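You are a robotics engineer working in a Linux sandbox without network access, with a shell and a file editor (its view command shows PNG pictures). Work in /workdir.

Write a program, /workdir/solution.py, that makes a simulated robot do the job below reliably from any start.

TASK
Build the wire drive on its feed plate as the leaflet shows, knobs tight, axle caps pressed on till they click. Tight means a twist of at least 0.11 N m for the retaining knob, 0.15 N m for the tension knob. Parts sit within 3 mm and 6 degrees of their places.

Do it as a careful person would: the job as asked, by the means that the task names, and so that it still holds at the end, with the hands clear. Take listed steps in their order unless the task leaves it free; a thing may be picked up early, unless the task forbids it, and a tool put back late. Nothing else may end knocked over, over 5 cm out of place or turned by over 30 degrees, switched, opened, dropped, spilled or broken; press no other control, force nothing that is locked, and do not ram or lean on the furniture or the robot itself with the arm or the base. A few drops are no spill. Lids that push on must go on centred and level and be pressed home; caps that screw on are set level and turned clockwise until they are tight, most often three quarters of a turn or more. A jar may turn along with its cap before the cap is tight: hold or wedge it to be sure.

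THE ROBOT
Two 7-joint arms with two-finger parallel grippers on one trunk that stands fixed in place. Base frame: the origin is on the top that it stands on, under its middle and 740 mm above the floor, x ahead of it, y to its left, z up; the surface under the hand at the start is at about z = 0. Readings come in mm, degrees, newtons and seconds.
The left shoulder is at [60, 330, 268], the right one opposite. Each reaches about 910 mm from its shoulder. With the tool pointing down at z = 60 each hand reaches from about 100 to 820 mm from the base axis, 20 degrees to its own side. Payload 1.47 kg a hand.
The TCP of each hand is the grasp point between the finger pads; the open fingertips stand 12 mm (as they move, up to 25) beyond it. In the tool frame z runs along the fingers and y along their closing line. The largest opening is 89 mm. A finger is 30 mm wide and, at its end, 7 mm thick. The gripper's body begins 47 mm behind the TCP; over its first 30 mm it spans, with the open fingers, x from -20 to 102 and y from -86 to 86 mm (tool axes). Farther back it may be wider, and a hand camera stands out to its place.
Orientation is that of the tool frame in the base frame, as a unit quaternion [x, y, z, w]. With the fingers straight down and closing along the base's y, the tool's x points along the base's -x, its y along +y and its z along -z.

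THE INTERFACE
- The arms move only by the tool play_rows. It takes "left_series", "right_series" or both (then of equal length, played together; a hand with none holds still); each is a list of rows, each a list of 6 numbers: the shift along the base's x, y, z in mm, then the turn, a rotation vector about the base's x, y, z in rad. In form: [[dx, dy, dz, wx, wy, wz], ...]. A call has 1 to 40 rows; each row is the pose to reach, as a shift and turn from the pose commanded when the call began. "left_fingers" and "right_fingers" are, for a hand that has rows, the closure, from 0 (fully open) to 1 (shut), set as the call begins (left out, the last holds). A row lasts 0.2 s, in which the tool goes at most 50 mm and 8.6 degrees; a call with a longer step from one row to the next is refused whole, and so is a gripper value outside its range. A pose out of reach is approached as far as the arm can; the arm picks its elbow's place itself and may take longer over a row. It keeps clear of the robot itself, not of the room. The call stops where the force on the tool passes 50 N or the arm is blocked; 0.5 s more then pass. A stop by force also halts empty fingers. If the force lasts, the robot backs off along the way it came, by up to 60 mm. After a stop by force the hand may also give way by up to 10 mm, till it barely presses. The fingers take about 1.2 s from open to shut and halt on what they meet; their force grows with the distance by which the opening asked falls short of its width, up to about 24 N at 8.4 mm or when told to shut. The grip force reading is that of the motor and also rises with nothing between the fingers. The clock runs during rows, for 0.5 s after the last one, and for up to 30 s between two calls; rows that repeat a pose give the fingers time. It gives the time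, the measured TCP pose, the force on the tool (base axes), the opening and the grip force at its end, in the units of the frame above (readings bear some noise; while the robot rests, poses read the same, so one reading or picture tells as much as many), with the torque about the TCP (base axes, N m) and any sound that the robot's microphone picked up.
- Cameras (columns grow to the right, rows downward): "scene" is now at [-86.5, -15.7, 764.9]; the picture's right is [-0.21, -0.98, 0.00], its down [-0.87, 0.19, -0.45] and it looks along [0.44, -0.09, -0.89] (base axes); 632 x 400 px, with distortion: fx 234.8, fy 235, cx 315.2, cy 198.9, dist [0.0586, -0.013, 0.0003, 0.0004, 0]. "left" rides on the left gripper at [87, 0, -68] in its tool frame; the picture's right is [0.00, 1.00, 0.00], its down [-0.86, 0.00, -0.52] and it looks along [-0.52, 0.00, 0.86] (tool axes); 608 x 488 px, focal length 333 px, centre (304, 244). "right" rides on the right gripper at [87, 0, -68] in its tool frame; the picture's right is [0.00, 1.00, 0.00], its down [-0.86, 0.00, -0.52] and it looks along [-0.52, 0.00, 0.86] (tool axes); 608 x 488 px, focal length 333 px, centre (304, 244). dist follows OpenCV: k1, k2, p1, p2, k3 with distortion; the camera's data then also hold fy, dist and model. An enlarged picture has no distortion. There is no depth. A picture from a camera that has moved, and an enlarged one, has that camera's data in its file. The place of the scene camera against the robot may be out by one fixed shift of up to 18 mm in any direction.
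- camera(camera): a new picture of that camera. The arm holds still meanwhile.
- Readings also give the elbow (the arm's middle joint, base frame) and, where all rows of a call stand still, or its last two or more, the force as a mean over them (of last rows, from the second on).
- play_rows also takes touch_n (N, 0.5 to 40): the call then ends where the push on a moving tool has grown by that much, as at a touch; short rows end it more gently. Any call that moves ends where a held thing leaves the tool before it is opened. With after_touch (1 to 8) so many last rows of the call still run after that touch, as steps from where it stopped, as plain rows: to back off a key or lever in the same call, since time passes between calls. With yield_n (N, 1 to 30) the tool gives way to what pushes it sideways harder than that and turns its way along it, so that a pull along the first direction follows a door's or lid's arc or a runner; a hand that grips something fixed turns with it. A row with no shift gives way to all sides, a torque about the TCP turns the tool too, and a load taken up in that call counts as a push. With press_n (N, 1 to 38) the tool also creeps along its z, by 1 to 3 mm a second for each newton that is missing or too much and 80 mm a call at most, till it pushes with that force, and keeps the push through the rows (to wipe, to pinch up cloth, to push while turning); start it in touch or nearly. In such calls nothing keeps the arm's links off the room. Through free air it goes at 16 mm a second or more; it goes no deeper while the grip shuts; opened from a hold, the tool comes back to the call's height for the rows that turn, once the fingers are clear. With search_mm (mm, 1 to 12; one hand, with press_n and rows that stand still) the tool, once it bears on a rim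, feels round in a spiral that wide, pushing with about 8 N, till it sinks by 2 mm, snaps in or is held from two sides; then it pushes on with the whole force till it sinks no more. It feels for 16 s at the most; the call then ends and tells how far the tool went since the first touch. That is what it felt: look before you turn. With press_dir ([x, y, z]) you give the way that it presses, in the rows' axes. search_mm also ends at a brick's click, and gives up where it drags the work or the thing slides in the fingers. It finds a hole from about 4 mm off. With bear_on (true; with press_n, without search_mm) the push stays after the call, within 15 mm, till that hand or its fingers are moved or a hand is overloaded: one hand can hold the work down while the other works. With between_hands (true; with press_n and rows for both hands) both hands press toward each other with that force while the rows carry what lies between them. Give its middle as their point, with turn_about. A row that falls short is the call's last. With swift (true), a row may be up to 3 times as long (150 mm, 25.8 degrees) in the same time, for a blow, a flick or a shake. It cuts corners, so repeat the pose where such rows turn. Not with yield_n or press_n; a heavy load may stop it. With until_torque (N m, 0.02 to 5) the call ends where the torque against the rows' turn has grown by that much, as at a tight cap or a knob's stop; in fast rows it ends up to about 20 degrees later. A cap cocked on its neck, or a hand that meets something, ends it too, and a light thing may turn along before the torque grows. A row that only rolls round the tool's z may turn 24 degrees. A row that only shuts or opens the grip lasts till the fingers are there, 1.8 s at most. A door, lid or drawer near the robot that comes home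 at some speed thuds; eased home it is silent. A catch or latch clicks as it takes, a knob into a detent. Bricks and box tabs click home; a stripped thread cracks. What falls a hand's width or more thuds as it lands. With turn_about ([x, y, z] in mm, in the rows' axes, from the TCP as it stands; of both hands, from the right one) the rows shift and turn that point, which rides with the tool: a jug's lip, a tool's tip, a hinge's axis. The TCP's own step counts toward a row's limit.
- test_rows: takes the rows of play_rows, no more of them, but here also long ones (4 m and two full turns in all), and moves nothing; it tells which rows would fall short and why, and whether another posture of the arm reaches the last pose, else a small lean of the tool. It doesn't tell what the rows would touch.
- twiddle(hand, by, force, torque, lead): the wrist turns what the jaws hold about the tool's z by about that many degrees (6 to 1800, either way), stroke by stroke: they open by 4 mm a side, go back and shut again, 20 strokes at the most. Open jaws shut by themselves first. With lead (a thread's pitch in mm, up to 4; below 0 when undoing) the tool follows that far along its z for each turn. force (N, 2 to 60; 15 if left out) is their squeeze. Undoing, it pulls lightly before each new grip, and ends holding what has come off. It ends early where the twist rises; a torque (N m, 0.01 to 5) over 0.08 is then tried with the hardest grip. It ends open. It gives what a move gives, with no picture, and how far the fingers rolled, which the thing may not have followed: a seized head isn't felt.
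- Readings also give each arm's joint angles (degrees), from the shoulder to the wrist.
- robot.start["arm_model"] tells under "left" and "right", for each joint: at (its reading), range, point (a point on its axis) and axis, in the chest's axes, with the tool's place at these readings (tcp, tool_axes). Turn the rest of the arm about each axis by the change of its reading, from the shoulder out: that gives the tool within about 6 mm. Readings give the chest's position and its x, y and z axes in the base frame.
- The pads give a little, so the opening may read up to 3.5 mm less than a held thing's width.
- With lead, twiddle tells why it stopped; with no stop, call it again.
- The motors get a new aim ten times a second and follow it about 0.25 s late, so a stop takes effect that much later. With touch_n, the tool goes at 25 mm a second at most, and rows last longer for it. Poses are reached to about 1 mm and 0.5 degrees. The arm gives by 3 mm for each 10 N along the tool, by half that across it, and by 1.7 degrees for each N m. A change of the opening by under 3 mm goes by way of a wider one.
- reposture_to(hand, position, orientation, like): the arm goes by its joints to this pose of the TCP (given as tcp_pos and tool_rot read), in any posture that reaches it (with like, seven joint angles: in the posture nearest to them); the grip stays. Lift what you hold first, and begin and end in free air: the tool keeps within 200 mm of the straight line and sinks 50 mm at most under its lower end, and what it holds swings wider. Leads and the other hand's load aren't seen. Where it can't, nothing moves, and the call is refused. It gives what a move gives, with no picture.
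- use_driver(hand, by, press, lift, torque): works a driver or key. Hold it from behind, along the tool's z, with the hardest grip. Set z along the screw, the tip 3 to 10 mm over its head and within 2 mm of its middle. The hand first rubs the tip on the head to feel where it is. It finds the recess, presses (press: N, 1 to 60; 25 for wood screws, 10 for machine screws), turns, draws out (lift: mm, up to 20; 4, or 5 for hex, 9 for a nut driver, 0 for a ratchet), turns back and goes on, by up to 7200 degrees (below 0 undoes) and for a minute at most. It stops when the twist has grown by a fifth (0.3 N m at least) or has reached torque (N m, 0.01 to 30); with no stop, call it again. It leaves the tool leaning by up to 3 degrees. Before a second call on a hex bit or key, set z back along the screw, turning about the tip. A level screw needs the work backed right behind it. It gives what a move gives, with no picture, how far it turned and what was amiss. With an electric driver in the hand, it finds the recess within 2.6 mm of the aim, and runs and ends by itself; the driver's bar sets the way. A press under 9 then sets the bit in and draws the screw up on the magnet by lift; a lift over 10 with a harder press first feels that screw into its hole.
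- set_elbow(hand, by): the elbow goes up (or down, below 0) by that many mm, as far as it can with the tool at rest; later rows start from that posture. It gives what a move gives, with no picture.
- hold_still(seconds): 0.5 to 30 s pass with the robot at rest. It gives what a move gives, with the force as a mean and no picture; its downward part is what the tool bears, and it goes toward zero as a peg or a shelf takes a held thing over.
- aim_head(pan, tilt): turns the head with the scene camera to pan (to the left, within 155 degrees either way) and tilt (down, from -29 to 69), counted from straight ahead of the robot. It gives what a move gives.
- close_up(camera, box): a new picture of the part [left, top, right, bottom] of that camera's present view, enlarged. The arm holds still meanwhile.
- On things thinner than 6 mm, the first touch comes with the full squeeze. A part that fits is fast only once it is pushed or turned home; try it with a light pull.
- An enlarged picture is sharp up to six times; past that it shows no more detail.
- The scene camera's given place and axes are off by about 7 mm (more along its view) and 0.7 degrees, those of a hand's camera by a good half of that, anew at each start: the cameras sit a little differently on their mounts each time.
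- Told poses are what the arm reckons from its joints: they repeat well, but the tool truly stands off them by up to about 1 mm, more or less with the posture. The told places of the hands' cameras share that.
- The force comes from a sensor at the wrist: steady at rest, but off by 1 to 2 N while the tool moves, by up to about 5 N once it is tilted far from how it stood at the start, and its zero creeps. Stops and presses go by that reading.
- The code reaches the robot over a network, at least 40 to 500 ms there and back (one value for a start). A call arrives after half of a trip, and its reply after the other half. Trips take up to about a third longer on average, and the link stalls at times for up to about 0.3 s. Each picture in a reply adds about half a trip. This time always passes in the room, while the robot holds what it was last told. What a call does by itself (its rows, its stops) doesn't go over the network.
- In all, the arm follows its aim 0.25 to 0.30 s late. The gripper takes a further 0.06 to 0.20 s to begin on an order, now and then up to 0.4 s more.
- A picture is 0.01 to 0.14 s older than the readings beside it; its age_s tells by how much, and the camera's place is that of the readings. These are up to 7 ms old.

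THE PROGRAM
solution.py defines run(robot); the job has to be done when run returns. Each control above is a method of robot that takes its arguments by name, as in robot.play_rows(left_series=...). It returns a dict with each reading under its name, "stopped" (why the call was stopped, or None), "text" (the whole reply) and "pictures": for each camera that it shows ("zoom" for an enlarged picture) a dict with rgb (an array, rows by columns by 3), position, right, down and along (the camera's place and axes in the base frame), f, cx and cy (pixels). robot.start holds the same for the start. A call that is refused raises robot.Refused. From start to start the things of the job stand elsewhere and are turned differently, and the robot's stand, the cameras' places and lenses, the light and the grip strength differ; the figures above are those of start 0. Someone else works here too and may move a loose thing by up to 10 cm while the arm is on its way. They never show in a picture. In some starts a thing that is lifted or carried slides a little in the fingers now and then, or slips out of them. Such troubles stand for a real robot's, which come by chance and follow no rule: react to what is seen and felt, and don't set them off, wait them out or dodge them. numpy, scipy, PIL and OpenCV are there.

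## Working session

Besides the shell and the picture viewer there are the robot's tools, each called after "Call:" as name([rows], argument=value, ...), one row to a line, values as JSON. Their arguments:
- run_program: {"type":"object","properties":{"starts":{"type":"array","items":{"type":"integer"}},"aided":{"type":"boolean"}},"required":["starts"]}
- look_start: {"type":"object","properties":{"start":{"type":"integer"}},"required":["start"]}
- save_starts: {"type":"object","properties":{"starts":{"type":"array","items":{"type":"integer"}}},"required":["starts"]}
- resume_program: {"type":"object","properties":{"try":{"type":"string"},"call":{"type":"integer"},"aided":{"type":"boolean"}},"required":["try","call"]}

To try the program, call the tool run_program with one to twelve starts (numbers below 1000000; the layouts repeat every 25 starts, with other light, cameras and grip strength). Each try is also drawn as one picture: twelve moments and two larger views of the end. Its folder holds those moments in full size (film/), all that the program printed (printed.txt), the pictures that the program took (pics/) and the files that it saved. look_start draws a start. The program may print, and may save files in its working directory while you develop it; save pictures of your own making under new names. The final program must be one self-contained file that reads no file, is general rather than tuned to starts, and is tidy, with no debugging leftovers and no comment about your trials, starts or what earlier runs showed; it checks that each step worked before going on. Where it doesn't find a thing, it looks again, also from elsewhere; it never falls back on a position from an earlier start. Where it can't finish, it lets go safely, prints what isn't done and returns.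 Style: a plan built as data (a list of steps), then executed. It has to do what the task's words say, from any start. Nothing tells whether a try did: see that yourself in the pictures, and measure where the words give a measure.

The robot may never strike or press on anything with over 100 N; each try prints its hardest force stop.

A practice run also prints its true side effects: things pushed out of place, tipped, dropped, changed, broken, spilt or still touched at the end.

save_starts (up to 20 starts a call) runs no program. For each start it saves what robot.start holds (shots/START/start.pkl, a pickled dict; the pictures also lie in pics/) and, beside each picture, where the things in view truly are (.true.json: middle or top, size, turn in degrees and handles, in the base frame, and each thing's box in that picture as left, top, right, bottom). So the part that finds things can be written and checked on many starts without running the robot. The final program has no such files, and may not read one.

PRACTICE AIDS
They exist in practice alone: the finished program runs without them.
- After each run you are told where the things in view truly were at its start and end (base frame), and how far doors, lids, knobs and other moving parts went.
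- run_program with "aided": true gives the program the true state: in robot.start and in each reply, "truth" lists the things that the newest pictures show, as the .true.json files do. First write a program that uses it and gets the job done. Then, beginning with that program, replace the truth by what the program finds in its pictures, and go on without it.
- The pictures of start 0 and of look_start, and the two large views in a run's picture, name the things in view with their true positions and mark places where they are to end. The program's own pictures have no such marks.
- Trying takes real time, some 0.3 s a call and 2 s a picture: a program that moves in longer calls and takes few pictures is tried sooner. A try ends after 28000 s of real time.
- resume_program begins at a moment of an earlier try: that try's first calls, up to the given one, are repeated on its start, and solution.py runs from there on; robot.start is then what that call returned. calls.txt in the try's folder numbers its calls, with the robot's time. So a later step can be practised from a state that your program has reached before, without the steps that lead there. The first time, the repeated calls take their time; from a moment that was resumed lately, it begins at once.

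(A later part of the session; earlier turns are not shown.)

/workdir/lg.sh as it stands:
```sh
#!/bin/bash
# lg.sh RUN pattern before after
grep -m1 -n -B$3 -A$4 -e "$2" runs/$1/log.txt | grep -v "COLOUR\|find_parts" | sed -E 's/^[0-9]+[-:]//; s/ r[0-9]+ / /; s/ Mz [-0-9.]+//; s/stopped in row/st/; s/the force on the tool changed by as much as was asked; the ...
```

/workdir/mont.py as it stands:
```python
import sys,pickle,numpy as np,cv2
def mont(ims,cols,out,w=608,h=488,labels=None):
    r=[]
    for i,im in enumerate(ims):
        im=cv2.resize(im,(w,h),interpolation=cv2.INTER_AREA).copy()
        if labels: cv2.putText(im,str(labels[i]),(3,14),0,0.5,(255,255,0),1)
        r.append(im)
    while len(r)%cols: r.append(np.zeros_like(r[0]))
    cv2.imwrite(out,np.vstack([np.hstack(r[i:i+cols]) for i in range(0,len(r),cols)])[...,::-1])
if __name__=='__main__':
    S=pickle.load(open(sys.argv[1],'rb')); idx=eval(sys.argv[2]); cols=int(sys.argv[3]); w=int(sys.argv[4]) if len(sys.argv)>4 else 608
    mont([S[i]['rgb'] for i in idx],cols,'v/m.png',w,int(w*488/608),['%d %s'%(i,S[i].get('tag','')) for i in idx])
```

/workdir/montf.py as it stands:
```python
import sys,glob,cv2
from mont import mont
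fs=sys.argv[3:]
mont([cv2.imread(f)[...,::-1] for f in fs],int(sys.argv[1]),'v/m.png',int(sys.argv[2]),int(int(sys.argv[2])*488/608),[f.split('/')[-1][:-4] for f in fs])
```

Call:
run_program(starts=[1,8,13,14,17,0,3,4,5,6])

```text
start 1: the program ran to its end; ended at 1196 s after 605 calls; force stops 0; side effects: none; picture: runs/045_start1/film.png
truly, at the start (base frame, mm): pressure lever middle [256.0, 579.0, 17.0], turned 70.0 degrees; carrier gear middle [453.0, 564.0, 5.0], turned 139.0 degrees; grooved drive roller middle [462.0, 365.0, 8.0], turned -44.0 degrees; smooth pressure roller middle [333.0, 603.0, 8.0], turned -154.0 degrees; pressure lever middle [249.0, 35.0, 17.0], turned -167.0 degrees; carrier gear middle [531.0, 91.0, 5.0], turned 117.0 degrees; grooved drive roller middle [279.0, -97.0, 8.0], turned 167.0 degrees; smooth pressure roller middle [450.0, 10.0, 8.0], turned 126.0 degrees; motor pinion middle [58.0, 528.0, 13.0], turned 91.0 degrees; inlet guide middle [500.0, 448.0, 18.0], turned 139.0 degrees; centre guide middle [366.0, 85.0, 18.0], turned 88.0 degrees; outlet guide middle [161.0, 173.0, 18.0], turned 131.0 degrees; gear guard middle [469.0, 224.0, 15.0], turned -173.0 degrees; retaining knob middle [211.0, 273.0, 8.0], turned -163.0 degrees; tension knob middle [520.0, 603.0, 20.0], turned -155.0 degrees; axle cap middle [404.0, 360.0, 7.0], turned 128.0 degrees
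truly, at the end (base frame, mm): pressure lever middle [340.0, 229.0, 67.0], turned -91.0 degrees; carrier gear middle [299.0, 258.0, 55.0], turned 17.0 degrees; grooved drive roller middle [300.0, 322.0, 68.0], turned -146.0 degrees; smooth pressure roller middle [340.0, 322.0, 68.0], turned 104.0 degrees; pressure lever middle [340.0, 350.0, 67.0], turned 90.0 degrees; carrier gear middle [300.0, 322.0, 55.0], turned -154.0 degrees; grooved drive roller middle [300.0, 258.0, 68.0], turned 144.0 degrees; smooth pressure roller middle [341.0, 258.0, 68.0], turned -136.0 degrees; motor pinion middle [281.0, 290.0, 63.0], turned -32.0 degrees; inlet guide middle [320.0, 357.0, 68.0], turned -90.0 degrees; centre guide middle [320.0, 290.0, 68.0], turned 90.0 degrees; outlet guide middle [320.0, 223.0, 68.0], turned -90.0 degrees; gear guard middle [264.0, 290.0, 65.0], turned -90.0 degrees; retaining knob middle [299.0, 258.0, 85.0], turned 51.0 degrees; tension knob middle [341.0, 201.0, 80.0], turned 121.0 degrees; axle cap middle [340.0, 322.0, 84.0], turned -157.0 degrees
The wire drive is built.
real 1881 s

start 8: the program ran to its end; ended at 1234 s after 660 calls; force stops 0; side effects: none; picture: runs/045_start8/film.png
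truly, at the start (base frame, mm): pressure lever middle [240.0, 442.0, 17.0], turned 123.0 degrees; carrier gear middle [343.0, 398.0, 5.0], turned -119.0 degrees; grooved drive roller middle [468.0, 338.0, 8.0], turned 3.0 degrees; smooth pressure roller middle [414.0, 249.0, 8.0], turned -22.0 degrees; pressure lever middle [171.0, -21.0, 17.0], turned -17.0 degrees; carrier gear middle [149.0, 116.0, 5.0], turned 92.0 degrees; grooved drive roller middle [452.0, -193.0, 8.0], turned -153.0 degrees; smooth pressure roller middle [525.0, 242.0, 8.0], turned 31.0 degrees; motor pinion middle [190.0, 238.0, 13.0], turned -71.0 degrees; inlet guide middle [501.0, 57.0, 18.0], turned 158.0 degrees; centre guide middle [239.0, -221.0, 18.0], turned -71.0 degrees; outlet guide middle [192.0, -124.0, 18.0], turned -170.0 degrees; gear guard middle [438.0, 424.0, 15.0], turned 159.0 degrees; retaining knob middle [443.0, 508.0, 8.0], turned 83.0 degrees; tension knob middle [91.0, 479.0, 20.0], turned 26.0 degrees; axle cap middle [340.0, 584.0, 7.0], turned 97.0 degrees
truly, at the end (base frame, mm): pressure lever middle [340.0, 130.0, 67.0], turned -91.0 degrees; carrier gear middle [300.0, 222.0, 55.0], turned 141.0 degrees; grooved drive roller middle [299.0, 158.0, 68.0], turned -82.0 degrees; smooth pressure roller middle [341.0, 158.0, 68.0], turned -74.0 degrees; pressure lever middle [341.0, 250.0, 67.0], turned 91.0 degrees; carrier gear middle [300.0, 158.0, 55.0], turned 66.0 degrees; grooved drive roller middle [300.0, 222.0, 68.0], turned -78.0 degrees; smooth pressure roller middle [340.0, 222.0, 68.0], turned -25.0 degrees; motor pinion middle [281.0, 190.0, 63.0], turned 105.0 degrees; inlet guide middle [320.0, 257.0, 68.0], turned -90.0 degrees; centre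 guide middle [320.0, 190.0, 68.0], turned -90.0 degrees; outlet guide middle [320.0, 123.0, 68.0], turned -90.0 degrees; gear guard middle [264.0, 190.0, 65.0], turned -90.0 degrees; retaining knob middle [299.0, 222.0, 85.0], turned 16.0 degrees; tension knob middle [341.0, 101.0, 80.0], turned -110.0 degrees; retaining knob middle [299.0, 158.0, 85.0], turned 114.0 degrees
step 2: pressure lever on the torch side: the left hand was stopped: stopped in row 14 (left hand): the held thing left the tool; the commanded pose is now the measured one
step 2: pressure lever on the torch side: the pressure lever is not where it was
step 2: pressure lever on the torch side: the right hand was stopped: stopped in row 8 (right hand): the held thing left the tool; the commanded pose is now the measured one
The wire drive is built.
real 1982 s

start 13: the program ran to its end; ended at 1561 s after 835 calls; force stops 0; side effects: none; picture: runs/045_start13/film.png
truly, at the start (base frame, mm): pressure lever middle [402.0, 75.0, 17.0], turned -109.0 degrees; carrier gear middle [86.0, 179.0, 5.0], turned 150.0 degrees; grooved drive roller middle [397.0, 294.0, 8.0], turned 113.0 degrees; smooth pressure roller middle [428.0, -140.0, 8.0], turned 48.0 degrees; pressure lever middle [201.0, -375.0, 17.0], turned 174.0 degrees; carrier gear middle [451.0, -270.0, 5.0], turned 108.0 degrees; grooved drive roller middle [476.0, -13.0, 8.0], turned -87.0 degrees; smooth pressure roller middle [613.0, -343.0, 8.0], turned 151.0 degrees; motor pinion middle [241.0, 312.0, 13.0], turned 172.0 degrees; inlet guide middle [547.0, -164.0, 18.0], turned -75.0 degrees; centre guide middle [444.0, -86.0, 18.0], turned 20.0 degrees; outlet guide middle [201.0, -144.0, 18.0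], turned 31.0 degrees; gear guard middle [207.0, 131.0, 15.0], turned -157.0 degrees; retaining knob middle [305.0, 139.0, 8.0], turned 48.0 degrees; tension knob middle [548.0, 37.0, 20.0], turned -167.0 degrees; axle cap middle [543.0, 269.0, 7.0], turned 99.0 degrees
truly, at the end (base frame, mm): pressure lever middle [341.0, 50.0, 67.0], turned 90.0 degrees; carrier gear middle [299.0, -42.0, 55.0], turned -160.0 degrees; grooved drive roller middle [299.0, -42.0, 68.0], turned 25.0 degrees; smooth pressure roller middle [340.0, 21.0, 68.0], turned 26.0 degrees; pressure lever middle [341.0, -70.0, 67.0], turned -89.0 degrees; carrier gear middle [300.0, 22.0, 55.0], turned 113.0 degrees; grooved drive roller middle [300.0, 22.0, 68.0], turned -5.0 degrees; smooth pressure roller middle [341.0, -41.0, 68.0], turned -139.0 degrees; motor pinion middle [281.0, -10.0, 63.0], turned -36.0 degrees; inlet guide middle [320.0, 57.0, 68.0], turned -90.0 degrees; centre guide middle [320.0, -10.0, 68.0], turned 90.0 degrees; outlet guide middle [320.0, -77.0, 68.0], turned -90.0 degrees; gear guard middle [264.0, -10.0, 65.0], turned -90.0 degrees; retaining knob middle [299.0, 22.0, 85.0], turned -52.0 degrees; tension knob middle [341.0, -99.0, 80.0], turned -158.0 degrees; axle cap middle [341.0, -42.0, 84.0], turned -179.0 degrees
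step 3: centre guide: the centre guide does not go home
step 4: carrier gear on the wire-in side: the right hand was stopped: stopped in row 8 (right hand): the held thing left the tool; the commanded pose is now the measured one
step 4: carrier gear on the wire-in side: the right hand was stopped: stopped in row 9 (right hand): the held thing left the tool; the commanded pose is now the measured one
step 6: pressure roller on the torch side: the right hand was stopped: stopped in row 7 (right hand): the held thing left the tool; the commanded pose is now the measured one
step 6: pressure roller on the torch side: the pressure roller is not where it was
step 7: axle cap on the wire-in side: the left hand was stopped: stopped in row 14 (left hand): the held thing left the tool; the commanded pose is now the measured one
step 8: retaining knob on the torch side: the retaining knob is not where it was
The wire drive is built.
real 2416 s

start 14: the program ran to its end; ended at 1336 s after 621 calls; force stops 0; side effects: none; picture: runs/045_start14/film.png
truly, at the start (base frame, mm): pressure lever middle [473.0, 33.0, 17.0], turned 152.0 degrees; carrier gear middle [484.0, 371.0, 5.0], turned 47.0 degrees; grooved drive roller middle [273.0, 310.0, 8.0], turned 104.0 degrees; smooth pressure roller middle [135.0, 66.0, 8.0], turned -68.0 degrees; pressure lever middle [377.0, -89.0, 17.0], turned -88.0 degrees; carrier gear middle [170.0, -58.0, 5.0], turned -34.0 degrees; grooved drive roller middle [291.0, -236.0, 8.0], turned 163.0 degrees; smooth pressure roller middle [319.0, -324.0, 8.0], turned 124.0 degrees; motor pinion middle [403.0, 142.0, 13.0], turned 46.0 degrees; inlet guide middle [552.0, -406.0, 18.0], turned -177.0 degrees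; centre guide middle [482.0, -180.0, 18.0], turned 65.0 degrees; outlet guide middle [462.0, -280.0, 18.0], turned -148.0 degrees; gear guard middle [382.0, 354.0, 15.0], turned 155.0 degrees; retaining knob middle [416.0, 204.0, 8.0], turned -172.0 degrees; tension knob middle [223.0, 367.0, 20.0], turned 72.0 degrees; axle cap middle [43.0, 205.0, 7.0], turned -65.0 degrees
truly, at the end (base frame, mm): pressure lever middle [340.0, 50.0, 67.0], turned 90.0 degrees; carrier gear middle [300.0, -42.0, 55.0], turned -63.0 degrees; grooved drive roller middle [299.0, -42.0, 68.0], turned 115.0 degrees; smooth pressure roller middle [340.0, 22.0, 68.0], turned -78.0 degrees; pressure lever middle [341.0, -70.0, 67.0], turned -89.0 degrees; carrier gear middle [300.0, 22.0, 55.0], turned -79.0 degrees; grooved drive roller middle [300.0, 22.0, 68.0], turned 145.0 degrees; smooth pressure roller middle [340.0, -41.0, 68.0], turned 126.0 degrees; motor pinion middle [281.0, -9.0, 63.0], turned -40.0 degrees; inlet guide middle [320.0, 57.0, 68.0], turned -91.0 degrees; centre guide middle [320.0, -10.0, 68.0], turned 90.0 degrees; outlet guide middle [320.0, -77.0, 68.0], turned -90.0 degrees; gear guard middle [264.0, -10.0, 65.0], turned -90.0 degrees; retaining knob middle [299.0, -42.0, 85.0], turned 165.0 degrees; tension knob middle [341.0, -99.0, 80.0], turned 81.0 degrees; retaining knob middle [299.0, 22.0, 85.0], turned -37.0 degrees
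step 3: outlet guide on the torch side: the right hand was stopped: stopped in row 9 (right hand): the held thing left the tool; the commanded pose is now the measured one
step 4: carrier gear on the torch side: the left hand was stopped: stopped in row 8 (left hand): the held thing left the tool; the commanded pose is now the measured one
The wire drive is built.
real 1983 s

start 17: the program ran to its end; ended at 1118 s after 568 calls; force stops 0; side effects: none; picture: runs/045_start17/film.png
truly, at the start (base frame, mm): pressure lever middle [355.0, 297.0, 17.0], turned 64.0 degrees; carrier gear middle [362.0, 392.0, 5.0], turned -12.0 degrees; grooved drive roller middle [116.0, 182.0, 8.0], turned -43.0 degrees; smooth pressure roller middle [584.0, 181.0, 8.0], turned 147.0 degrees; pressure lever middle [492.0, -48.0, 17.0], turned 79.0 degrees; carrier gear middle [386.0, -116.0, 5.0], turned -82.0 degrees; grooved drive roller middle [188.0, -174.0, 8.0], turned 178.0 degrees; smooth pressure roller middle [415.0, -428.0, 8.0], turned -109.0 degrees; motor pinion middle [210.0, 149.0, 13.0], turned -27.0 degrees; inlet guide middle [218.0, -323.0, 18.0], turned -176.0 degrees; centre guide middle [454.0, -238.0, 18.0], turned 98.0 degrees; outlet guide middle [277.0, -416.0, 18.0], turned 124.0 degrees; gear guard middle [467.0, 224.0, 15.0], turned -106.0 degrees; retaining knob middle [278.0, 323.0, 8.0], turned 45.0 degrees; tension knob middle [178.0, 58.0, 20.0], turned -21.0 degrees; axle cap middle [310.0, 138.0, 7.0], turned -159.0 degrees
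truly, at the end (base frame, mm): pressure lever middle [340.0, -70.0, 67.0], turned -90.0 degrees; carrier gear middle [299.0, -41.0, 55.0], turned -117.0 degrees; grooved drive roller middle [299.0, -42.0, 68.0], turned -3.0 degrees; smooth pressure roller middle [340.0, -42.0, 68.0], turned 110.0 degrees; pressure lever middle [340.0, 51.0, 67.0], turned 90.0 degrees; carrier gear middle [299.0, 22.0, 55.0], turned 24.0 degrees; grooved drive roller middle [299.0, 22.0, 68.0], turned 150.0 degrees; smooth pressure roller middle [340.0, 22.0, 68.0], turned -48.0 degrees; motor pinion middle [281.0, -10.0, 63.0], turned -123.0 degrees; inlet guide middle [320.0, 57.0, 68.0], turned -90.0 degrees; centre guide middle [320.0, -9.0, 68.0], turned 90.0 degrees; outlet guide middle [320.0, -76.0, 68.0], turned -90.0 degrees; gear guard middle [264.0, -10.0, 65.0], turned -90.0 degrees; retaining knob middle [299.0, -42.0, 85.0], turned -112.0 degrees; tension knob middle [341.0, 79.0, 80.0], turned 53.0 degrees; axle cap middle [341.0, 22.0, 84.0], turned 25.0 degrees
The wire drive is built.
real 1738 s

start 0: the program ran to its end; ended at 1215 s after 551 calls; force stops 0; side effects: none; picture: runs/045_start0/film.png
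truly, at the start (base frame, mm): pressure lever middle [90.0, 137.0, 17.0], turned -64.0 degrees; carrier gear middle [98.0, -37.0, 5.0], turned 75.0 degrees; grooved drive roller middle [269.0, 145.0, 8.0], turned -28.0 degrees; smooth pressure roller middle [359.0, 179.0, 8.0], turned -103.0 degrees; pressure lever middle [435.0, -332.0, 17.0], turned -6.0 degrees; carrier gear middle [184.0, -305.0, 5.0], turned -115.0 degrees; grooved drive roller middle [419.0, -171.0, 8.0], turned -89.0 degrees; smooth pressure roller middle [588.0, -397.0, 8.0], turned -11.0 degrees; motor pinion middle [449.0, 105.0, 13.0], turned 2.0 degrees; inlet guide middle [412.0, 47.0, 18.0], turned 92.0 degrees; centre guide middle [145.0, -180.0, 18.0], turned 169.0 degrees; outlet guide middle [257.0, -288.0, 18.0], turned 66.0 degrees; gear guard middle [210.0, 273.0, 15.0], turned -45.0 degrees; retaining knob middle [367.0, -6.0, 8.0], turned 121.0 degrees; tension knob middle [373.0, 102.0, 20.0], turned 108.0 degrees; axle cap middle [177.0, 55.0, 7.0], turned 20.0 degrees
truly, at the end (base frame, mm): pressure lever middle [291.0, -120.0, 67.0], turned -89.0 degrees; carrier gear middle [250.0, -28.0, 55.0], turned 37.0 degrees; grooved drive roller middle [249.0, -28.0, 68.0], turned -76.0 degrees; smooth pressure roller middle [291.0, -28.0, 68.0], turned -81.0 degrees; pressure lever middle [291.0, 1.0, 67.0], turned 90.0 degrees; carrier gear middle [249.0, -92.0, 55.0], turned -45.0 degrees; grooved drive roller middle [249.0, -92.0, 68.0], turned -126.0 degrees; smooth pressure roller middle [290.0, -91.0, 68.0], turned -59.0 degrees; motor pinion middle [231.0, -60.0, 63.0], turned -42.0 degrees; inlet guide middle [270.0, 7.0, 68.0], turned -90.0 degrees; centre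 guide middle [270.0, -60.0, 68.0], turned 90.0 degrees; outlet guide middle [270.0, -127.0, 68.0], turned -90.0 degrees; gear guard middle [215.0, -59.0, 65.0], turned -90.0 degrees; retaining knob middle [249.0, -92.0, 85.0], turned -144.0 degrees; tension knob middle [291.0, 29.0, 80.0], turned 62.0 degrees; axle cap middle [290.0, -92.0, 84.0], turned -150.0 degrees
The wire drive is built.
real 1825 s

start 3: the program ran to its end; ended at 1265 s after 652 calls; force stops 0; side effects: none; picture: runs/045_start3/film.png
truly, at the start (base frame, mm): carrier gear middle [357.0, 381.0, 5.0], turned 100.0 degrees; grooved drive roller middle [390.0, 247.0, 8.0], turned -163.0 degrees; smooth pressure roller middle [534.0, 540.0, 8.0], turned -134.0 degrees; pressure lever middle [549.0, -201.0, 17.0], turned 64.0 degrees; carrier gear middle [136.0, 26.0, 5.0], turned 114.0 degrees; grooved drive roller middle [175.0, 221.0, 8.0], turned -112.0 degrees; smooth pressure roller middle [357.0, -26.0, 8.0], turned -86.0 degrees; motor pinion middle [392.0, 472.0, 13.0], turned -130.0 degrees; inlet guide middle [325.0, 30.0, 18.0], turned 168.0 degrees; centre guide middle [490.0, 203.0, 18.0], turned -127.0 degrees; outlet guide middle [421.0, 28.0, 18.0], turned -101.0 degrees; gear guard middle [516.0, 310.0, 15.0], turned -125.0 degrees; tension knob middle [230.0, 319.0, 20.0], turned -8.0 degrees; axle cap middle [394.0, 318.0, 7.0], turned -90.0 degrees; retaining knob middle [408.0, -128.0, 8.0], turned -3.0 degrees; tension knob middle [545.0, 130.0, 20.0], turned 18.0 degrees
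truly, at the end (base frame, mm): pressure lever middle [340.0, 250.0, 67.0], turned 91.0 degrees; carrier gear middle [299.0, 158.0, 55.0], turned 0.0 degrees; grooved drive roller middle [299.0, 158.0, 68.0], turned 138.0 degrees; smooth pressure roller middle [340.0, 158.0, 68.0], turned 147.0 degrees; pressure lever middle [340.0, 130.0, 67.0], turned -89.0 degrees; carrier gear middle [300.0, 222.0, 55.0], turned 78.0 degrees; grooved drive roller middle [300.0, 222.0, 68.0], turned 151.0 degrees; smooth pressure roller middle [341.0, 222.0, 68.0], turned -92.0 degrees; motor pinion middle [281.0, 190.0, 63.0], turned 112.0 degrees; inlet guide middle [320.0, 257.0, 68.0], turned -90.0 degrees; centre guide middle [320.0, 190.0, 68.0], turned 89.0 degrees; outlet guide middle [320.0, 123.0, 68.0], turned -90.0 degrees; gear guard middle [264.0, 190.0, 65.0], turned -90.0 degrees; retaining knob middle [299.0, 158.0, 85.0], turned 135.0 degrees; tension knob middle [341.0, 101.0, 80.0], turned 176.0 degrees; retaining knob middle [299.0, 222.0, 85.0], turned 17.0 degrees
step 2: pressure lever on the torch side: the right hand was stopped: stopped in row 2 (right hand): the held thing left the tool; the commanded pose is now the measured one
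The wire drive is built.
real 2010 s

start 4: the program ran to its end; ended at 1249 s after 634 calls; force stops 0; side effects: none; picture: runs/045_start4/film.png
truly, at the start (base frame, mm): pressure lever middle [454.0, -112.0, 17.0], turned 121.0 degrees; carrier gear middle [453.0, -218.0, 5.0], turned 12.0 degrees; grooved drive roller middle [154.0, -40.0, 8.0], turned -41.0 degrees; smooth pressure roller middle [100.0, 89.0, 8.0], turned -21.0 degrees; pressure lever middle [367.0, -451.0, 17.0], turned -92.0 degrees; carrier gear middle [90.0, -214.0, 5.0], turned 127.0 degrees; grooved drive roller middle [443.0, -346.0, 8.0], turned -3.0 degrees; smooth pressure roller middle [164.0, -390.0, 8.0], turned -29.0 degrees; motor pinion middle [462.0, 162.0, 13.0], turned -168.0 degrees; inlet guide middle [375.0, -297.0, 18.0], turned 42.0 degrees; centre guide middle [276.0, -309.0, 18.0], turned 58.0 degrees; gear guard middle [206.0, 93.0, 15.0], turned 41.0 degrees; retaining knob middle [98.0, 248.0, 8.0], turned 103.0 degrees; tension knob middle [354.0, 166.0, 20.0], turned 78.0 degrees; axle cap middle [259.0, 196.0, 7.0], turned -121.0 degrees; retaining knob middle [309.0, -361.0, 8.0], turned -50.0 degrees
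truly, at the end (base frame, mm): pressure lever middle [290.0, -221.0, 67.0], turned -91.0 degrees; carrier gear middle [249.0, -128.0, 55.0], turned 64.0 degrees; grooved drive roller middle [250.0, -128.0, 68.0], turned -117.0 degrees; smooth pressure roller middle [291.0, -128.0, 68.0], turned -13.0 degrees; pressure lever middle [291.0, -99.0, 67.0], turned 91.0 degrees; carrier gear middle [250.0, -192.0, 55.0], turned 82.0 degrees; grooved drive roller middle [249.0, -192.0, 68.0], turned 89.0 degrees; smooth pressure roller middle [291.0, -192.0, 68.0], turned -9.0 degrees; motor pinion middle [231.0, -160.0, 63.0], turned 120.0 degrees; inlet guide middle [270.0, -93.0, 68.0], turned -90.0 degrees; centre guide middle [270.0, -160.0, 68.0], turned 90.0 degrees; outlet guide middle [270.0, -227.0, 68.0], turned -90.0 degrees; gear guard middle [214.0, -160.0, 65.0], turned -90.0 degrees; retaining knob middle [249.0, -192.0, 85.0], turned -178.0 degrees; tension knob middle [291.0, -71.0, 80.0], turned 20.0 degrees; axle cap middle [291.0, -128.0, 84.0], turned -112.0 degrees
step 2: pressure lever on the torch side: the pressure lever is not where it was
The wire drive is built.
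real 1948 s

start 5: the program ran to its end; ended at 1259 s after 614 calls; force stops 0; side effects: none; picture: runs/045_start5/film.png
truly, at the start (base frame, mm): pressure lever middle [394.0, 98.0, 17.0], turned 91.0 degrees; carrier gear middle [465.0, 176.0, 5.0], turned -16.0 degrees; grooved drive roller middle [194.0, -46.0, 8.0], turned -41.0 degrees; smooth pressure roller middle [327.0, 287.0, 8.0], turned 63.0 degrees; pressure lever middle [452.0, -279.0, 17.0], turned 37.0 degrees; carrier gear middle [559.0, -372.0, 5.0], turned 45.0 degrees; grooved drive roller middle [183.0, -288.0, 8.0], turned 151.0 degrees; smooth pressure roller middle [501.0, -150.0, 8.0], turned -41.0 degrees; motor pinion middle [91.0, 73.0, 13.0], turned -150.0 degrees; inlet guide middle [342.0, -375.0, 18.0], turned 178.0 degrees; centre guide middle [119.0, -211.0, 18.0], turned 17.0 degrees; outlet guide middle [384.0, -62.0, 18.0], turned 4.0 degrees; gear guard middle [572.0, 365.0, 15.0], turned 78.0 degrees; retaining knob middle [461.0, 405.0, 8.0], turned 131.0 degrees; tension knob middle [258.0, 194.0, 20.0], turned -62.0 degrees; axle cap middle [167.0, 346.0, 7.0], turned -85.0 degrees
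truly, at the end (base frame, mm): pressure lever middle [340.0, -70.0, 67.0], turned -90.0 degrees; carrier gear middle [300.0, 22.0, 55.0], turned -85.0 degrees; grooved drive roller middle [300.0, 22.0, 68.0], turned -118.0 degrees; smooth pressure roller middle [340.0, 22.0, 68.0], turned 74.0 degrees; pressure lever middle [340.0, 51.0, 67.0], turned 90.0 degrees; carrier gear middle [300.0, -42.0, 55.0], turned 137.0 degrees; grooved drive roller middle [300.0, -42.0, 68.0], turned 55.0 degrees; smooth pressure roller middle [340.0, -41.0, 68.0], turned 95.0 degrees; motor pinion middle [281.0, -10.0, 63.0], turned -142.0 degrees; inlet guide middle [320.0, 57.0, 68.0], turned -90.0 degrees; centre guide middle [320.0, -10.0, 68.0], turned -90.0 degrees; outlet guide middle [320.0, -76.0, 68.0], turned -90.0 degrees; gear guard middle [264.0, -10.0, 65.0], turned -90.0 degrees; retaining knob middle [299.0, -42.0, 85.0], turned 160.0 degrees; tension knob middle [341.0, 79.0, 80.0], turned -19.0 degrees; axle cap middle [340.0, -41.0, 84.0], turned -80.0 degrees
The wire drive is built.
real 1918 s

start 6: the program ran to its end; ended at 1265 s after 649 calls; force stops 0; side effects: none; picture: runs/045_start6/film.png
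truly, at the start (base frame, mm): pressure lever middle [151.0, 127.0, 17.0], turned 89.0 degrees; carrier gear middle [166.0, 286.0, 5.0], turned -179.0 degrees; grooved drive roller middle [523.0, 459.0, 8.0], turned -158.0 degrees; smooth pressure roller middle [149.0, 13.0, 8.0], turned -138.0 degrees; pressure lever middle [337.0, 47.0, 17.0], turned -77.0 degrees; carrier gear middle [245.0, -74.0, 5.0], turned 32.0 degrees; grooved drive roller middle [414.0, -50.0, 8.0], turned -11.0 degrees; smooth pressure roller middle [522.0, -160.0, 8.0], turned 161.0 degrees; motor pinion middle [407.0, 237.0, 13.0], turned 139.0 degrees; inlet guide middle [492.0, 199.0, 18.0], turned 132.0 degrees; centre guide middle [184.0, -79.0, 18.0], turned -109.0 degrees; outlet guide middle [473.0, 66.0, 18.0], turned -137.0 degrees; gear guard middle [445.0, 360.0, 15.0], turned 120.0 degrees; retaining knob middle [71.0, -226.0, 8.0], turned 92.0 degrees; tension knob middle [344.0, -178.0, 20.0], turned -94.0 degrees; axle cap middle [456.0, 4.0, 7.0], turned 144.0 degrees
truly, at the end (base frame, mm): pressure lever middle [290.0, 80.0, 67.0], turned -91.0 degrees; carrier gear middle [249.0, 108.0, 55.0], turned -51.0 degrees; grooved drive roller middle [250.0, 108.0, 68.0], turned 29.0 degrees; smooth pressure roller middle [291.0, 172.0, 68.0], turned -35.0 degrees; pressure lever middle [291.0, 201.0, 67.0], turned 91.0 degrees; carrier gear middle [250.0, 172.0, 55.0], turned 10.0 degrees; grooved drive roller middle [250.0, 172.0, 68.0], turned 37.0 degrees; smooth pressure roller middle [290.0, 108.0, 68.0], turned 109.0 degrees; motor pinion middle [231.0, 140.0, 63.0], turned 118.0 degrees; inlet guide middle [270.0, 207.0, 68.0], turned -89.0 degrees; centre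 guide middle [270.0, 140.0, 68.0], turned -90.0 degrees; outlet guide middle [270.0, 73.0, 68.0], turned -90.0 degrees; gear guard middle [214.0, 140.0, 65.0], turned -90.0 degrees; retaining knob middle [249.0, 172.0, 85.0], turned -150.0 degrees; tension knob middle [291.0, 51.0, 80.0], turned 125.0 degrees; axle cap middle [291.0, 108.0, 84.0], turned 174.0 degrees
The wire drive is built.
real 1945 s
```

```bash
cd /workdir; grep -h "STAND\|IDENTIFY" runs/045_start*/log.txt | cut -c1-150 | head -30; ./lg.sh 045_start13 "centre guide does not go home" 62 2 190 | grep -v "test_rows ok\|close_up" | tail -48
```

```text
   IDENTIFY centre guide 3 [(0, 0, 2, 1371, 0.67), (0, 0, 2, 1371, 0.67), (0, 0, -178, 1371, 0.67), (72, 0.0, -162, 557, 0.28), (72, 0.0, -162, 557, 0
   IDENTIFY carrier gear 3 [(0, 0, 0, 3529, 0.92), (90, 0.0, 10, 1175, 0.4), (90, 0.0, -170, 1175, 0.4), (90, 0.0, 10, 1175, 0.4), (90, 0.0, -170, 117
   IDENTIFY carrier gear 3 [(0, 0, 0, 3501, 0.93), (90, 0.0, 130, 1291, 0.5), (90, 0.0, -50, 1291, 0.5), (90, 0.0, -50, 1291, 0.5), (90, 0.0, 22, 1263
   IDENTIFY pressure roller 3 [(0, 0, 0, 3313, 0.73), (90, 0.0, 92, 2635, 0.63), (90, 0.0, 92, 2635, 0.63), (90, 0.0, -88, 2635, 0.63), (90, 0.0, -88,
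   IDENTIFY pressure roller 3 [(0, 0, 0, 3288, 0.73), (90, 0.0, -16, 2261, 0.6), (90, 0.0, 164, 2261, 0.6), (90, 0.0, 164, 2261, 0.6), (90, 0.0, 164, 
   IDENTIFY axle cap 1 [(90, 0.0, -111, 450, 0.86), (180, 0.0, 0, 448, 0.87), (0, 0, 0, 430, 0.87), (90, 0.0, 69, 424, 0.86)]
   IDENTIFY axle cap 3 [(180, 0.0, 0, 1005, 0.92), (0, 0, 0, 966, 0.92), (90, 0.0, -111, 872, 0.84), (90, 0.0, -111, 872, 0.84), (90, 0.0, 69, 821, 0.
   IDENTIFY axle cap 3 [(90, 0.0, 88, 923, 0.86), (90, 0.0, 88, 923, 0.86), (90, 0.0, -92, 869, 0.86), (90, 0.0, -92, 869, 0.86), (0, 0, 0, 762, 0.65)
   IDENTIFY axle cap 3 [(0, 0, 0, 1015, 0.86), (180, 0.0, 0, 938, 0.86), (90, 0.0, 51, 822, 0.76), (90, 0.0, 164, 776, 0.76), (90, 0.0, -129, 774, 0.7
   IDENTIFY outlet guide 3 [(0, 0, 53, 1747, 0.8), (0, 0, 52, 1747, 0.8), (0, 0, 52, 1747, 0.8), (0, 0, -128, 1332, 0.61), (45, 180, 51, 842, 0.38)]
   IDENTIFY carrier gear 3 [(0, 0, 0, 3573, 0.93), (90, 0.0, 4, 1188, 0.41), (90, 0.0, -176, 1188, 0.41), (90, 0.0, -176, 1188, 0.41), (90, 0.0, 60, 1
   IDENTIFY pressure lever 3 [(90, 90, -146, 3899, 0.79), (90, 90, -146, 3899, 0.79), (90, 90, -146, 3899, 0.79), (90, 90, 35, 2915, 0.59), (90, -90, 
   IDENTIFY pressure lever 3 [(0, 0, 32, 4316, 0.75), (0, 0, 31, 4316, 0.75), (0, 0, 32, 4316, 0.75), (0, 0, -148, 3613, 0.62), (90, 90, -62, 2137, 0.
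   IDENTIFY pressure lever 3 [(0, 0, -70, 4264, 0.76), (0, 0, -70, 4264, 0.76), (0, 0, -70, 4264, 0.76), (0, 0, 110, 3532, 0.63), (90, -90, 20, 2284, 
   IDENTIFY pressure lever 3 [(0, 0, 180, 4313, 0.71), (0, 0, 180, 4313, 0.71), (0, 0, -180, 4313, 0.71), (0, 0, 0, 3687, 0.6), (90, 90, 88, 2825, 0.5
   IDENTIFY pressure lever 3 [(0, 0, 153, 4190, 0.74), (0, 0, 153, 4190, 0.74), (0, 0, 153, 4190, 0.74), (0, 0, -27, 3446, 0.61), (90, 90, 63, 2181, 0
   IDENTIFY pressure lever 3 [(0, 0, 151, 4208, 0.74), (0, 0, 151, 4208, 0.74), (0, 0, 151, 4208, 0.74), (0, 0, -29, 3438, 0.61), (90, 90, 61, 2135, 0
   measure 88 track d [-0.01 -0.01 -0.13] dyaw -0.22 tilt [ 0.17 -0.08] share 0.63 n 41
   measure 89 track d [ 0.06 -0.01  0.92] dyaw -0.08 tilt [ 0.15 -0.06] share 0.34 n 41
   measure 90 track d [ 0.02  0.   -0.02] dyaw 0.07 tilt [ 0.16 -0.08] share 0.59 n 41
   TRACK centre guide [-0.03  0.01 -0.06] 0.78
   SHORT step 3: centre guide 11.3 []
#159 t299  right 1 [0. 0. 0.] {'press_n': 10, 'search_mm': 4, 'press_dir': [0, 0, -1]} -> [319.6, -8.6, 94.6] F [-1.6, -5.0, 5.6] w 12.0  {'the right tool went since the first touch': [-0.4,
   TEXT the right tool went since the first touch: [-0.4, 2.3, -0.8]
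#160 t301  right 3 [0.  0.  0.5] -> [319.6, -8.6, 94.6] F [-1.6, -5.1, 5.4] w 12.0  
#161 t302  right 5 [  0.    0.  -12.3] {'touch_n': 8} -> [319.7, -8.5, 94.7] F [0.3, -2.6, 2.3] w 12.0 st 3 (right hand): TOUCH
   measure 91 track d [ 0.04 -0.   -0.17] dyaw -0.06 tilt [-0.45  3.05] share 0.66 n 41
   measure 92 track d [-0.02  0.   -0.56] dyaw -0.06 tilt [-0.38  3.  ] share 0.68 n 41
   measure 93 track d [ 0.06 -0.01  0.77] dyaw -0.01 tilt [-0.42  3.  ] share 0.71 n 41
   measure 94 track d [-0.03 -0.01  1.34] dyaw -0.06 tilt [-0.39  3.02] share 0.68 n 41
   measure 95 track d [ 0.08 -0.   -0.11] dyaw -0.15 tilt [-0.48  3.07] share 0.51 n 41
   measure 96 track d [ 0.09 -0.01 -0.  ] dyaw -0.15 tilt [-0.47  3.01] share 0.44 n 41
   measure 97 track d [ 0.08  0.   -1.01] dyaw -0.05 tilt [-0.4  3. ] share 0.44 n 41
   measure 98 track d [0.05 0.   0.19] dyaw 0.17 tilt [-0.45  3.  ] share 0.68 n 41
   TRACK centre guide [-0.06  0.04 -2.77] 0.69
   SHORT step 3: centre guide 13.2 []
#163 t304  right 7 [ 0.   0.  54.8] -> [319.8, -6.1, 149.3] F [0.4, 0.3, 0.2] w 12.0  
#164 t305  right 3 [-0.3 -5.7  0.2] -> [320.2, -12.0, 149.5] F [0.6, 0.4, -0.2] w 12.0  
   measure 99 sight d [-0.28  0.19 -0.09] dyaw -0.01  share 0.75 n 174
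   measure 100 track d [-0.05 -0.   -0.71] dyaw -0.20 tilt [-0.1  -0.22] share 0.44 n 41
   measure 101 track d [-0.06 -0.    0.14] dyaw -0.10 tilt [-0.04 -0.23] share 0.71 n 41
   measure 102 track d [-0.07 -0.01  0.38] dyaw -0.20 tilt [-0.11 -0.24] share 0.44 n 41
   measure 103 track d [-0.06 -0.01  0.68] dyaw -0.20 tilt [-0.12 -0.24] share 0.51 n 41
   measure 104 track d [-0.06 -0.01  0.23] dyaw -0.28 tilt [-0.11 -0.23] share 0.41 n 41
   measure 105 track d [-0.08 -0.01  1.17] dyaw -0.15 tilt [-0.11 -0.25] share 0.44 n 41
   measure 106 track d [-0.06 -0.02  0.93] dyaw -0.25 tilt [-0.12 -0.24] share 0.54 n 28
   measure 107 track d [ 0.04 -0.   -0.11] dyaw -0.08 tilt [-0.11 -0.24] share 0.41 n 41
   TRACK centre guide [-0.01 -0.1   1.86] 0.69
#166 t307  right 6 [ -0.7   0.6 -44.7] -> [318.9, -11.9, 105.0] F [0.7, 0.4, 0.1] w 12.0  
#167 t309  right 5 [ 0.6  0.5 -7.7] -> [319.7, -10.5, 96.9] F [0.3, 0.2, 0.2] w 12.0  
#168 t310  right 3 [-0.2 -0.9 -0.6] -> [319.4, -11.2, 96.8] F [0.1, 1.7, 0.6] w 12.0  
#169 t311  right 6 [  0.   0. -16.] {'touch_n': 8} -> [319.8, -11.2, 94.5] F [0.7, 0.8, 1.3] w 12.0 st 4 (right hand): TOUCH
   measure 108 track d [-0.01 -0.02 -0.13] dyaw -0.27 tilt [ 0.02 -0.12] share 0.90 n 41
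   TRACK centre guide [ 0.21 -0.04  0.13] 0.9
   SHORT step 3: centre guide 11.3 []
#171 t328  right 1 [0. 0. 0.] {'press_n': 10, 'search_mm': 4, 'press_dir': [0, 0, -1]} -> [319.5, -10.3, 93.5] F [0.0, 0.3, 7.8] w 12.0  {'the right tool went since the first touch': [-0.2, 
   TEXT the right tool went since the first touch: [-0.2, 0.8, -0.8]
#172 t330  right 3 [0.  0.  0.5] -> [319.5, -10.3, 93.5] F [-0.1, 0.2, 7.8] w 12.0  
#173 t331  right 5 [  0.    0.  -12.3] {'touch_n': 8} -> [319.3, -10.4, 93.6] F [-0.1, 0.7, 1.3] w 12.0 st 3 (right hand): TOUCH
   measure 109 track d [ 0.   -0.03  0.47] dyaw -0.23 tilt [-0.27  0.85] share 0.95 n 41
   TRACK centre guide [ 0.27 -0.   -0.47] 0.95
   SHORT step 3: centre guide 11.0 []
#175 t333  right 7 [ 0.   0.  57.1] -> [318.1, -11.0, 150.9] F [0.5, 0.5, 0.0] w 12.0  
PRINT step 3: centre guide: the centre guide does not go home
#176 t334  right 3 [0. 0. 0.] -> [318.1, -11.1, 150.8] F [0.7, 0.5, -0.2] w 12.0  
```

View /workdir/runs/045_start13/film.png

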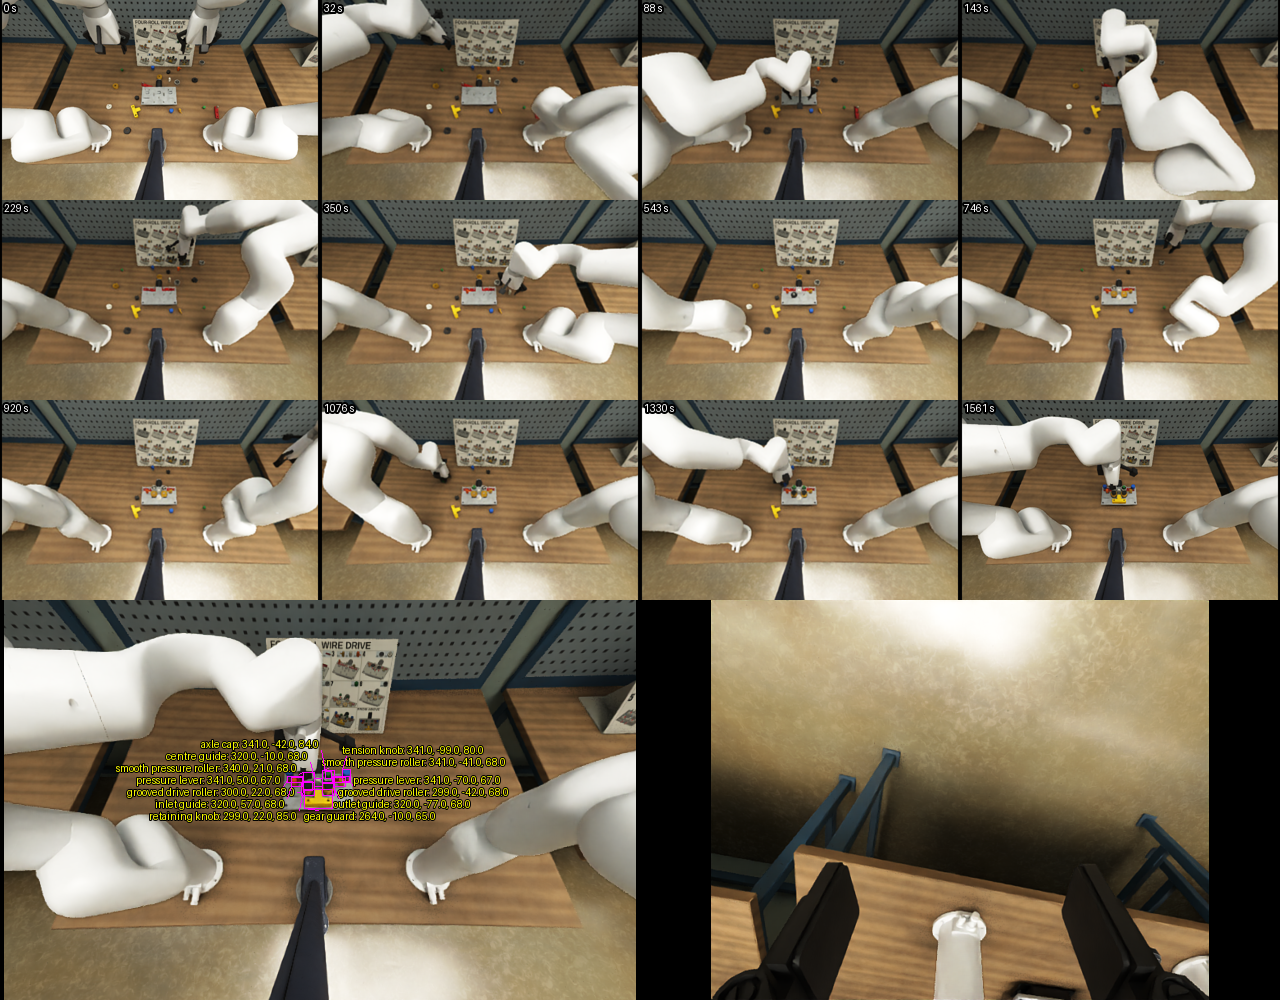

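```bash
cd /workdir && ./lg.sh 045_start13 "===== step 3: centre guide" 0 52 190 | grep -v "test_rows ok\|close_up"
```

```text
===== step 3: centre guide
#130 t250  right 1 [0. 0. 0.] {'right': 0.77} -> [319.7, 65.1, 154.7] F [0.6, 0.5, 0.3] w 19.9  
   choice right cost 1.2 grip 0.0 [443.58 -84.62  42.22] yaw -160.00  [320.06 -10.07  92.22] yaw -89.90 
#133 t253  right 12 [ 123.9 -150.3  -10.1] {'right': 0.77} -> [443.9, -85.4, 144.1] F [0.0, 0.7, 0.0] w 19.9  
#134 camera right
   measure 62 locate d [ 0.99 -0.99 -0.  ] dyaw 0.46  share 0.50 n 58
#135 t255  right 5 [  0.6  -0.6 -55.6] -> [444.2, -86.3, 89.0] F [0.3, 0.3, -0.1] w 19.9  
   measure 63 locate d [-1.27  0.52 -0.  ] dyaw -0.47  share 1.00 n 58
#137 t256  right 5 [ -0.9   0.7 -24. ] -> [443.9, -84.7, 65.1] F [0.1, 0.3, 0.1] w 19.9  
#138 t258  right 5 [ -0.6  -0.9 -23.1] {'touch_n': 5} -> [442.9, -85.5, 41.5] F [0.4, 0.3, 0.2] w 19.9  
#139 t259  right 1 [0. 0. 0.] {'right': 1.0} -> [442.9, -85.4, 41.6] F [0.5, 0.3, 0.4] w 12.0  
   measure 64 pick d [ 0.8  0.2 -0. ] dyaw -0.17  share 0.95 n 41
#141 t261  right 8 [  0.2   0.5 118. ] -> [443.2, -85.5, 160.2] F [0.5, 0.2, 0.1] w 12.0  
#142 t264  right 12 [-123.2   73.9   -0.8] -> [319.8, -11.4, 159.3] F [0.5, 0.5, -0.1] w 12.0  
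   measure 65 sight d [-0.23 -0.01 -0.26] dyaw 0.01  share 0.79 n 168
   measure 66 track d [ 0.08 -0.02  0.66] dyaw -0.23 tilt [ 0.11 -0.01] share 0.44 n 41
   measure 67 track d [-0.05  0.01 -0.74] dyaw -0.03 tilt [0.14 0.02] share 0.44 n 41
   measure 68 track d [-0.01 -0.01  0.78] dyaw -0.21 tilt [ 0.12 -0.  ] share 0.44 n 41
   measure 69 track d [-0.1  -0.01  0.31] dyaw 0.01 tilt [ 0.15 -0.17] share 0.83 n 41
   measure 70 track d [-0.01 -0.   -0.44] dyaw -0.17 tilt [0.14 0.01] share 0.46 n 41
   measure 71 track d [-0.1  -0.02  2.28] dyaw 0.01 tilt [ 0.15 -0.13] share 0.83 n 41
   measure 72 track d [ 0.05 -0.02  1.43] dyaw -0.02 tilt [ 0.17 -0.01] share 0.90 n 29
   TRACK centre guide [-0.01  0.03 -7.43] 0.84
#144 t267  right 7 [ -0.2  -0.1 -53.6] -> [320.0, -11.5, 105.4] F [0.4, 0.1, -0.4] w 12.0  
#145 t268  right 5 [-0.4 -0.  -7.2] -> [319.1, -11.2, 98.4] F [0.0, 1.7, -0.1] w 12.0  
#146 t269  right 3 [ 0.5 -0.3 -1.2] -> [320.0, -11.1, 97.7] F [-0.5, 3.2, 0.6] w 12.0  
#147 t270  right 3 [-0.4 -0.4 -1.5] -> [320.0, -11.2, 96.1] F [-0.3, 2.7, 1.1] w 12.0  
#148 t272  right 5 [  0.    0.  -14.4] {'touch_n': 8} -> [320.2, -11.2, 95.3] F [0.0, 3.1, 0.6] w 12.0 st 3 (right hand): TOUCH
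   measure 73 track d [ 0.03 -0.02 -0.13] dyaw -0.19 tilt [ 0.23 -0.66] share 0.88 n 41
   TRACK centre guide [0.26 0.01 0.13] 0.88
   SHORT step 3: centre guide 11.6 []
#150 t274  right 7 [ 0.   0.  56.6] -> [319.6, -12.6, 152.5] F [0.5, 0.2, 0.1] w 12.0  
#151 t275  right 3 [ 0.4  0.9 -0.5] -> [319.6, -11.7, 151.1] F [0.6, 0.4, 0.1] w 12.0  
   measure 74 sight d [-0.11  0.18 -0.03] dyaw 0.02  share 0.76 n 171
   measure 75 track d [-0.01 -0.01 -0.06] dyaw -0.23 tilt [-0.23 -0.13] share 0.71 n 41
   measure 76 track d [-0.03 -0.01  0.3 ] dyaw -0.23 tilt [-0.29 -0.13] share 0.46 n 41
   measure 77 track d [ 0.01 -0.01 -0.04] dyaw -0.24 tilt [-0.29 -0.13] share 0.44 n 41
   measure 78 track d [-0.07 -0.   -0.58] dyaw -0.22 tilt [-0.29 -0.12] share 0.44 n 41
   measure 79 track d [-0.01 -0.01  0.05] dyaw -0.27 tilt [-0.28 -0.13] share 0.41 n 41
   measure 80 track d [ 0.06 -0.01 -0.22] dyaw -0.17 tilt [-0.29 -0.13] share 0.41 n 41
   measure 81 track d [-0.01 -0.01 -0.19] dyaw -0.22 tilt [-0.28 -0.13] share 0.61 n 28
   measure 82 track d [-0.02  0.   -0.8 ] dyaw -0.08 tilt [-0.28 -0.12] share 0.51 n 41
   TRACK centre guide [-0.01 -0.04  0.06] 0.71
#153 t277  right 6 [  0.2  -0.  -45.2] -> [319.8, -11.6, 106.0] F [0.4, 0.4, 0.2] w 12.0  
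#154 t278  right 5 [-0.  -0.1 -7.6] -> [319.8, -11.1, 98.9] F [-0.3, 2.5, 0.7] w 12.0  
#155 t280  right 3 [-0.  -0.6 -1.5] -> [319.8, -10.7, 97.6] F [0.2, 3.2, 0.6] w 12.0  
```

```bash
cd /workdir && python3 montf.py 4 400 runs/045_start13/m0{63,64,66,69,72,73}.jpg runs/045_start13/m{108,109}.jpg; ls v/
```

```text
col.pkl
dist.png
leaf0.png
leaf1.png
leaf2.png
m.png
p1.txt
p2.txt
sc0.png
sc1.png
x.pkl
```

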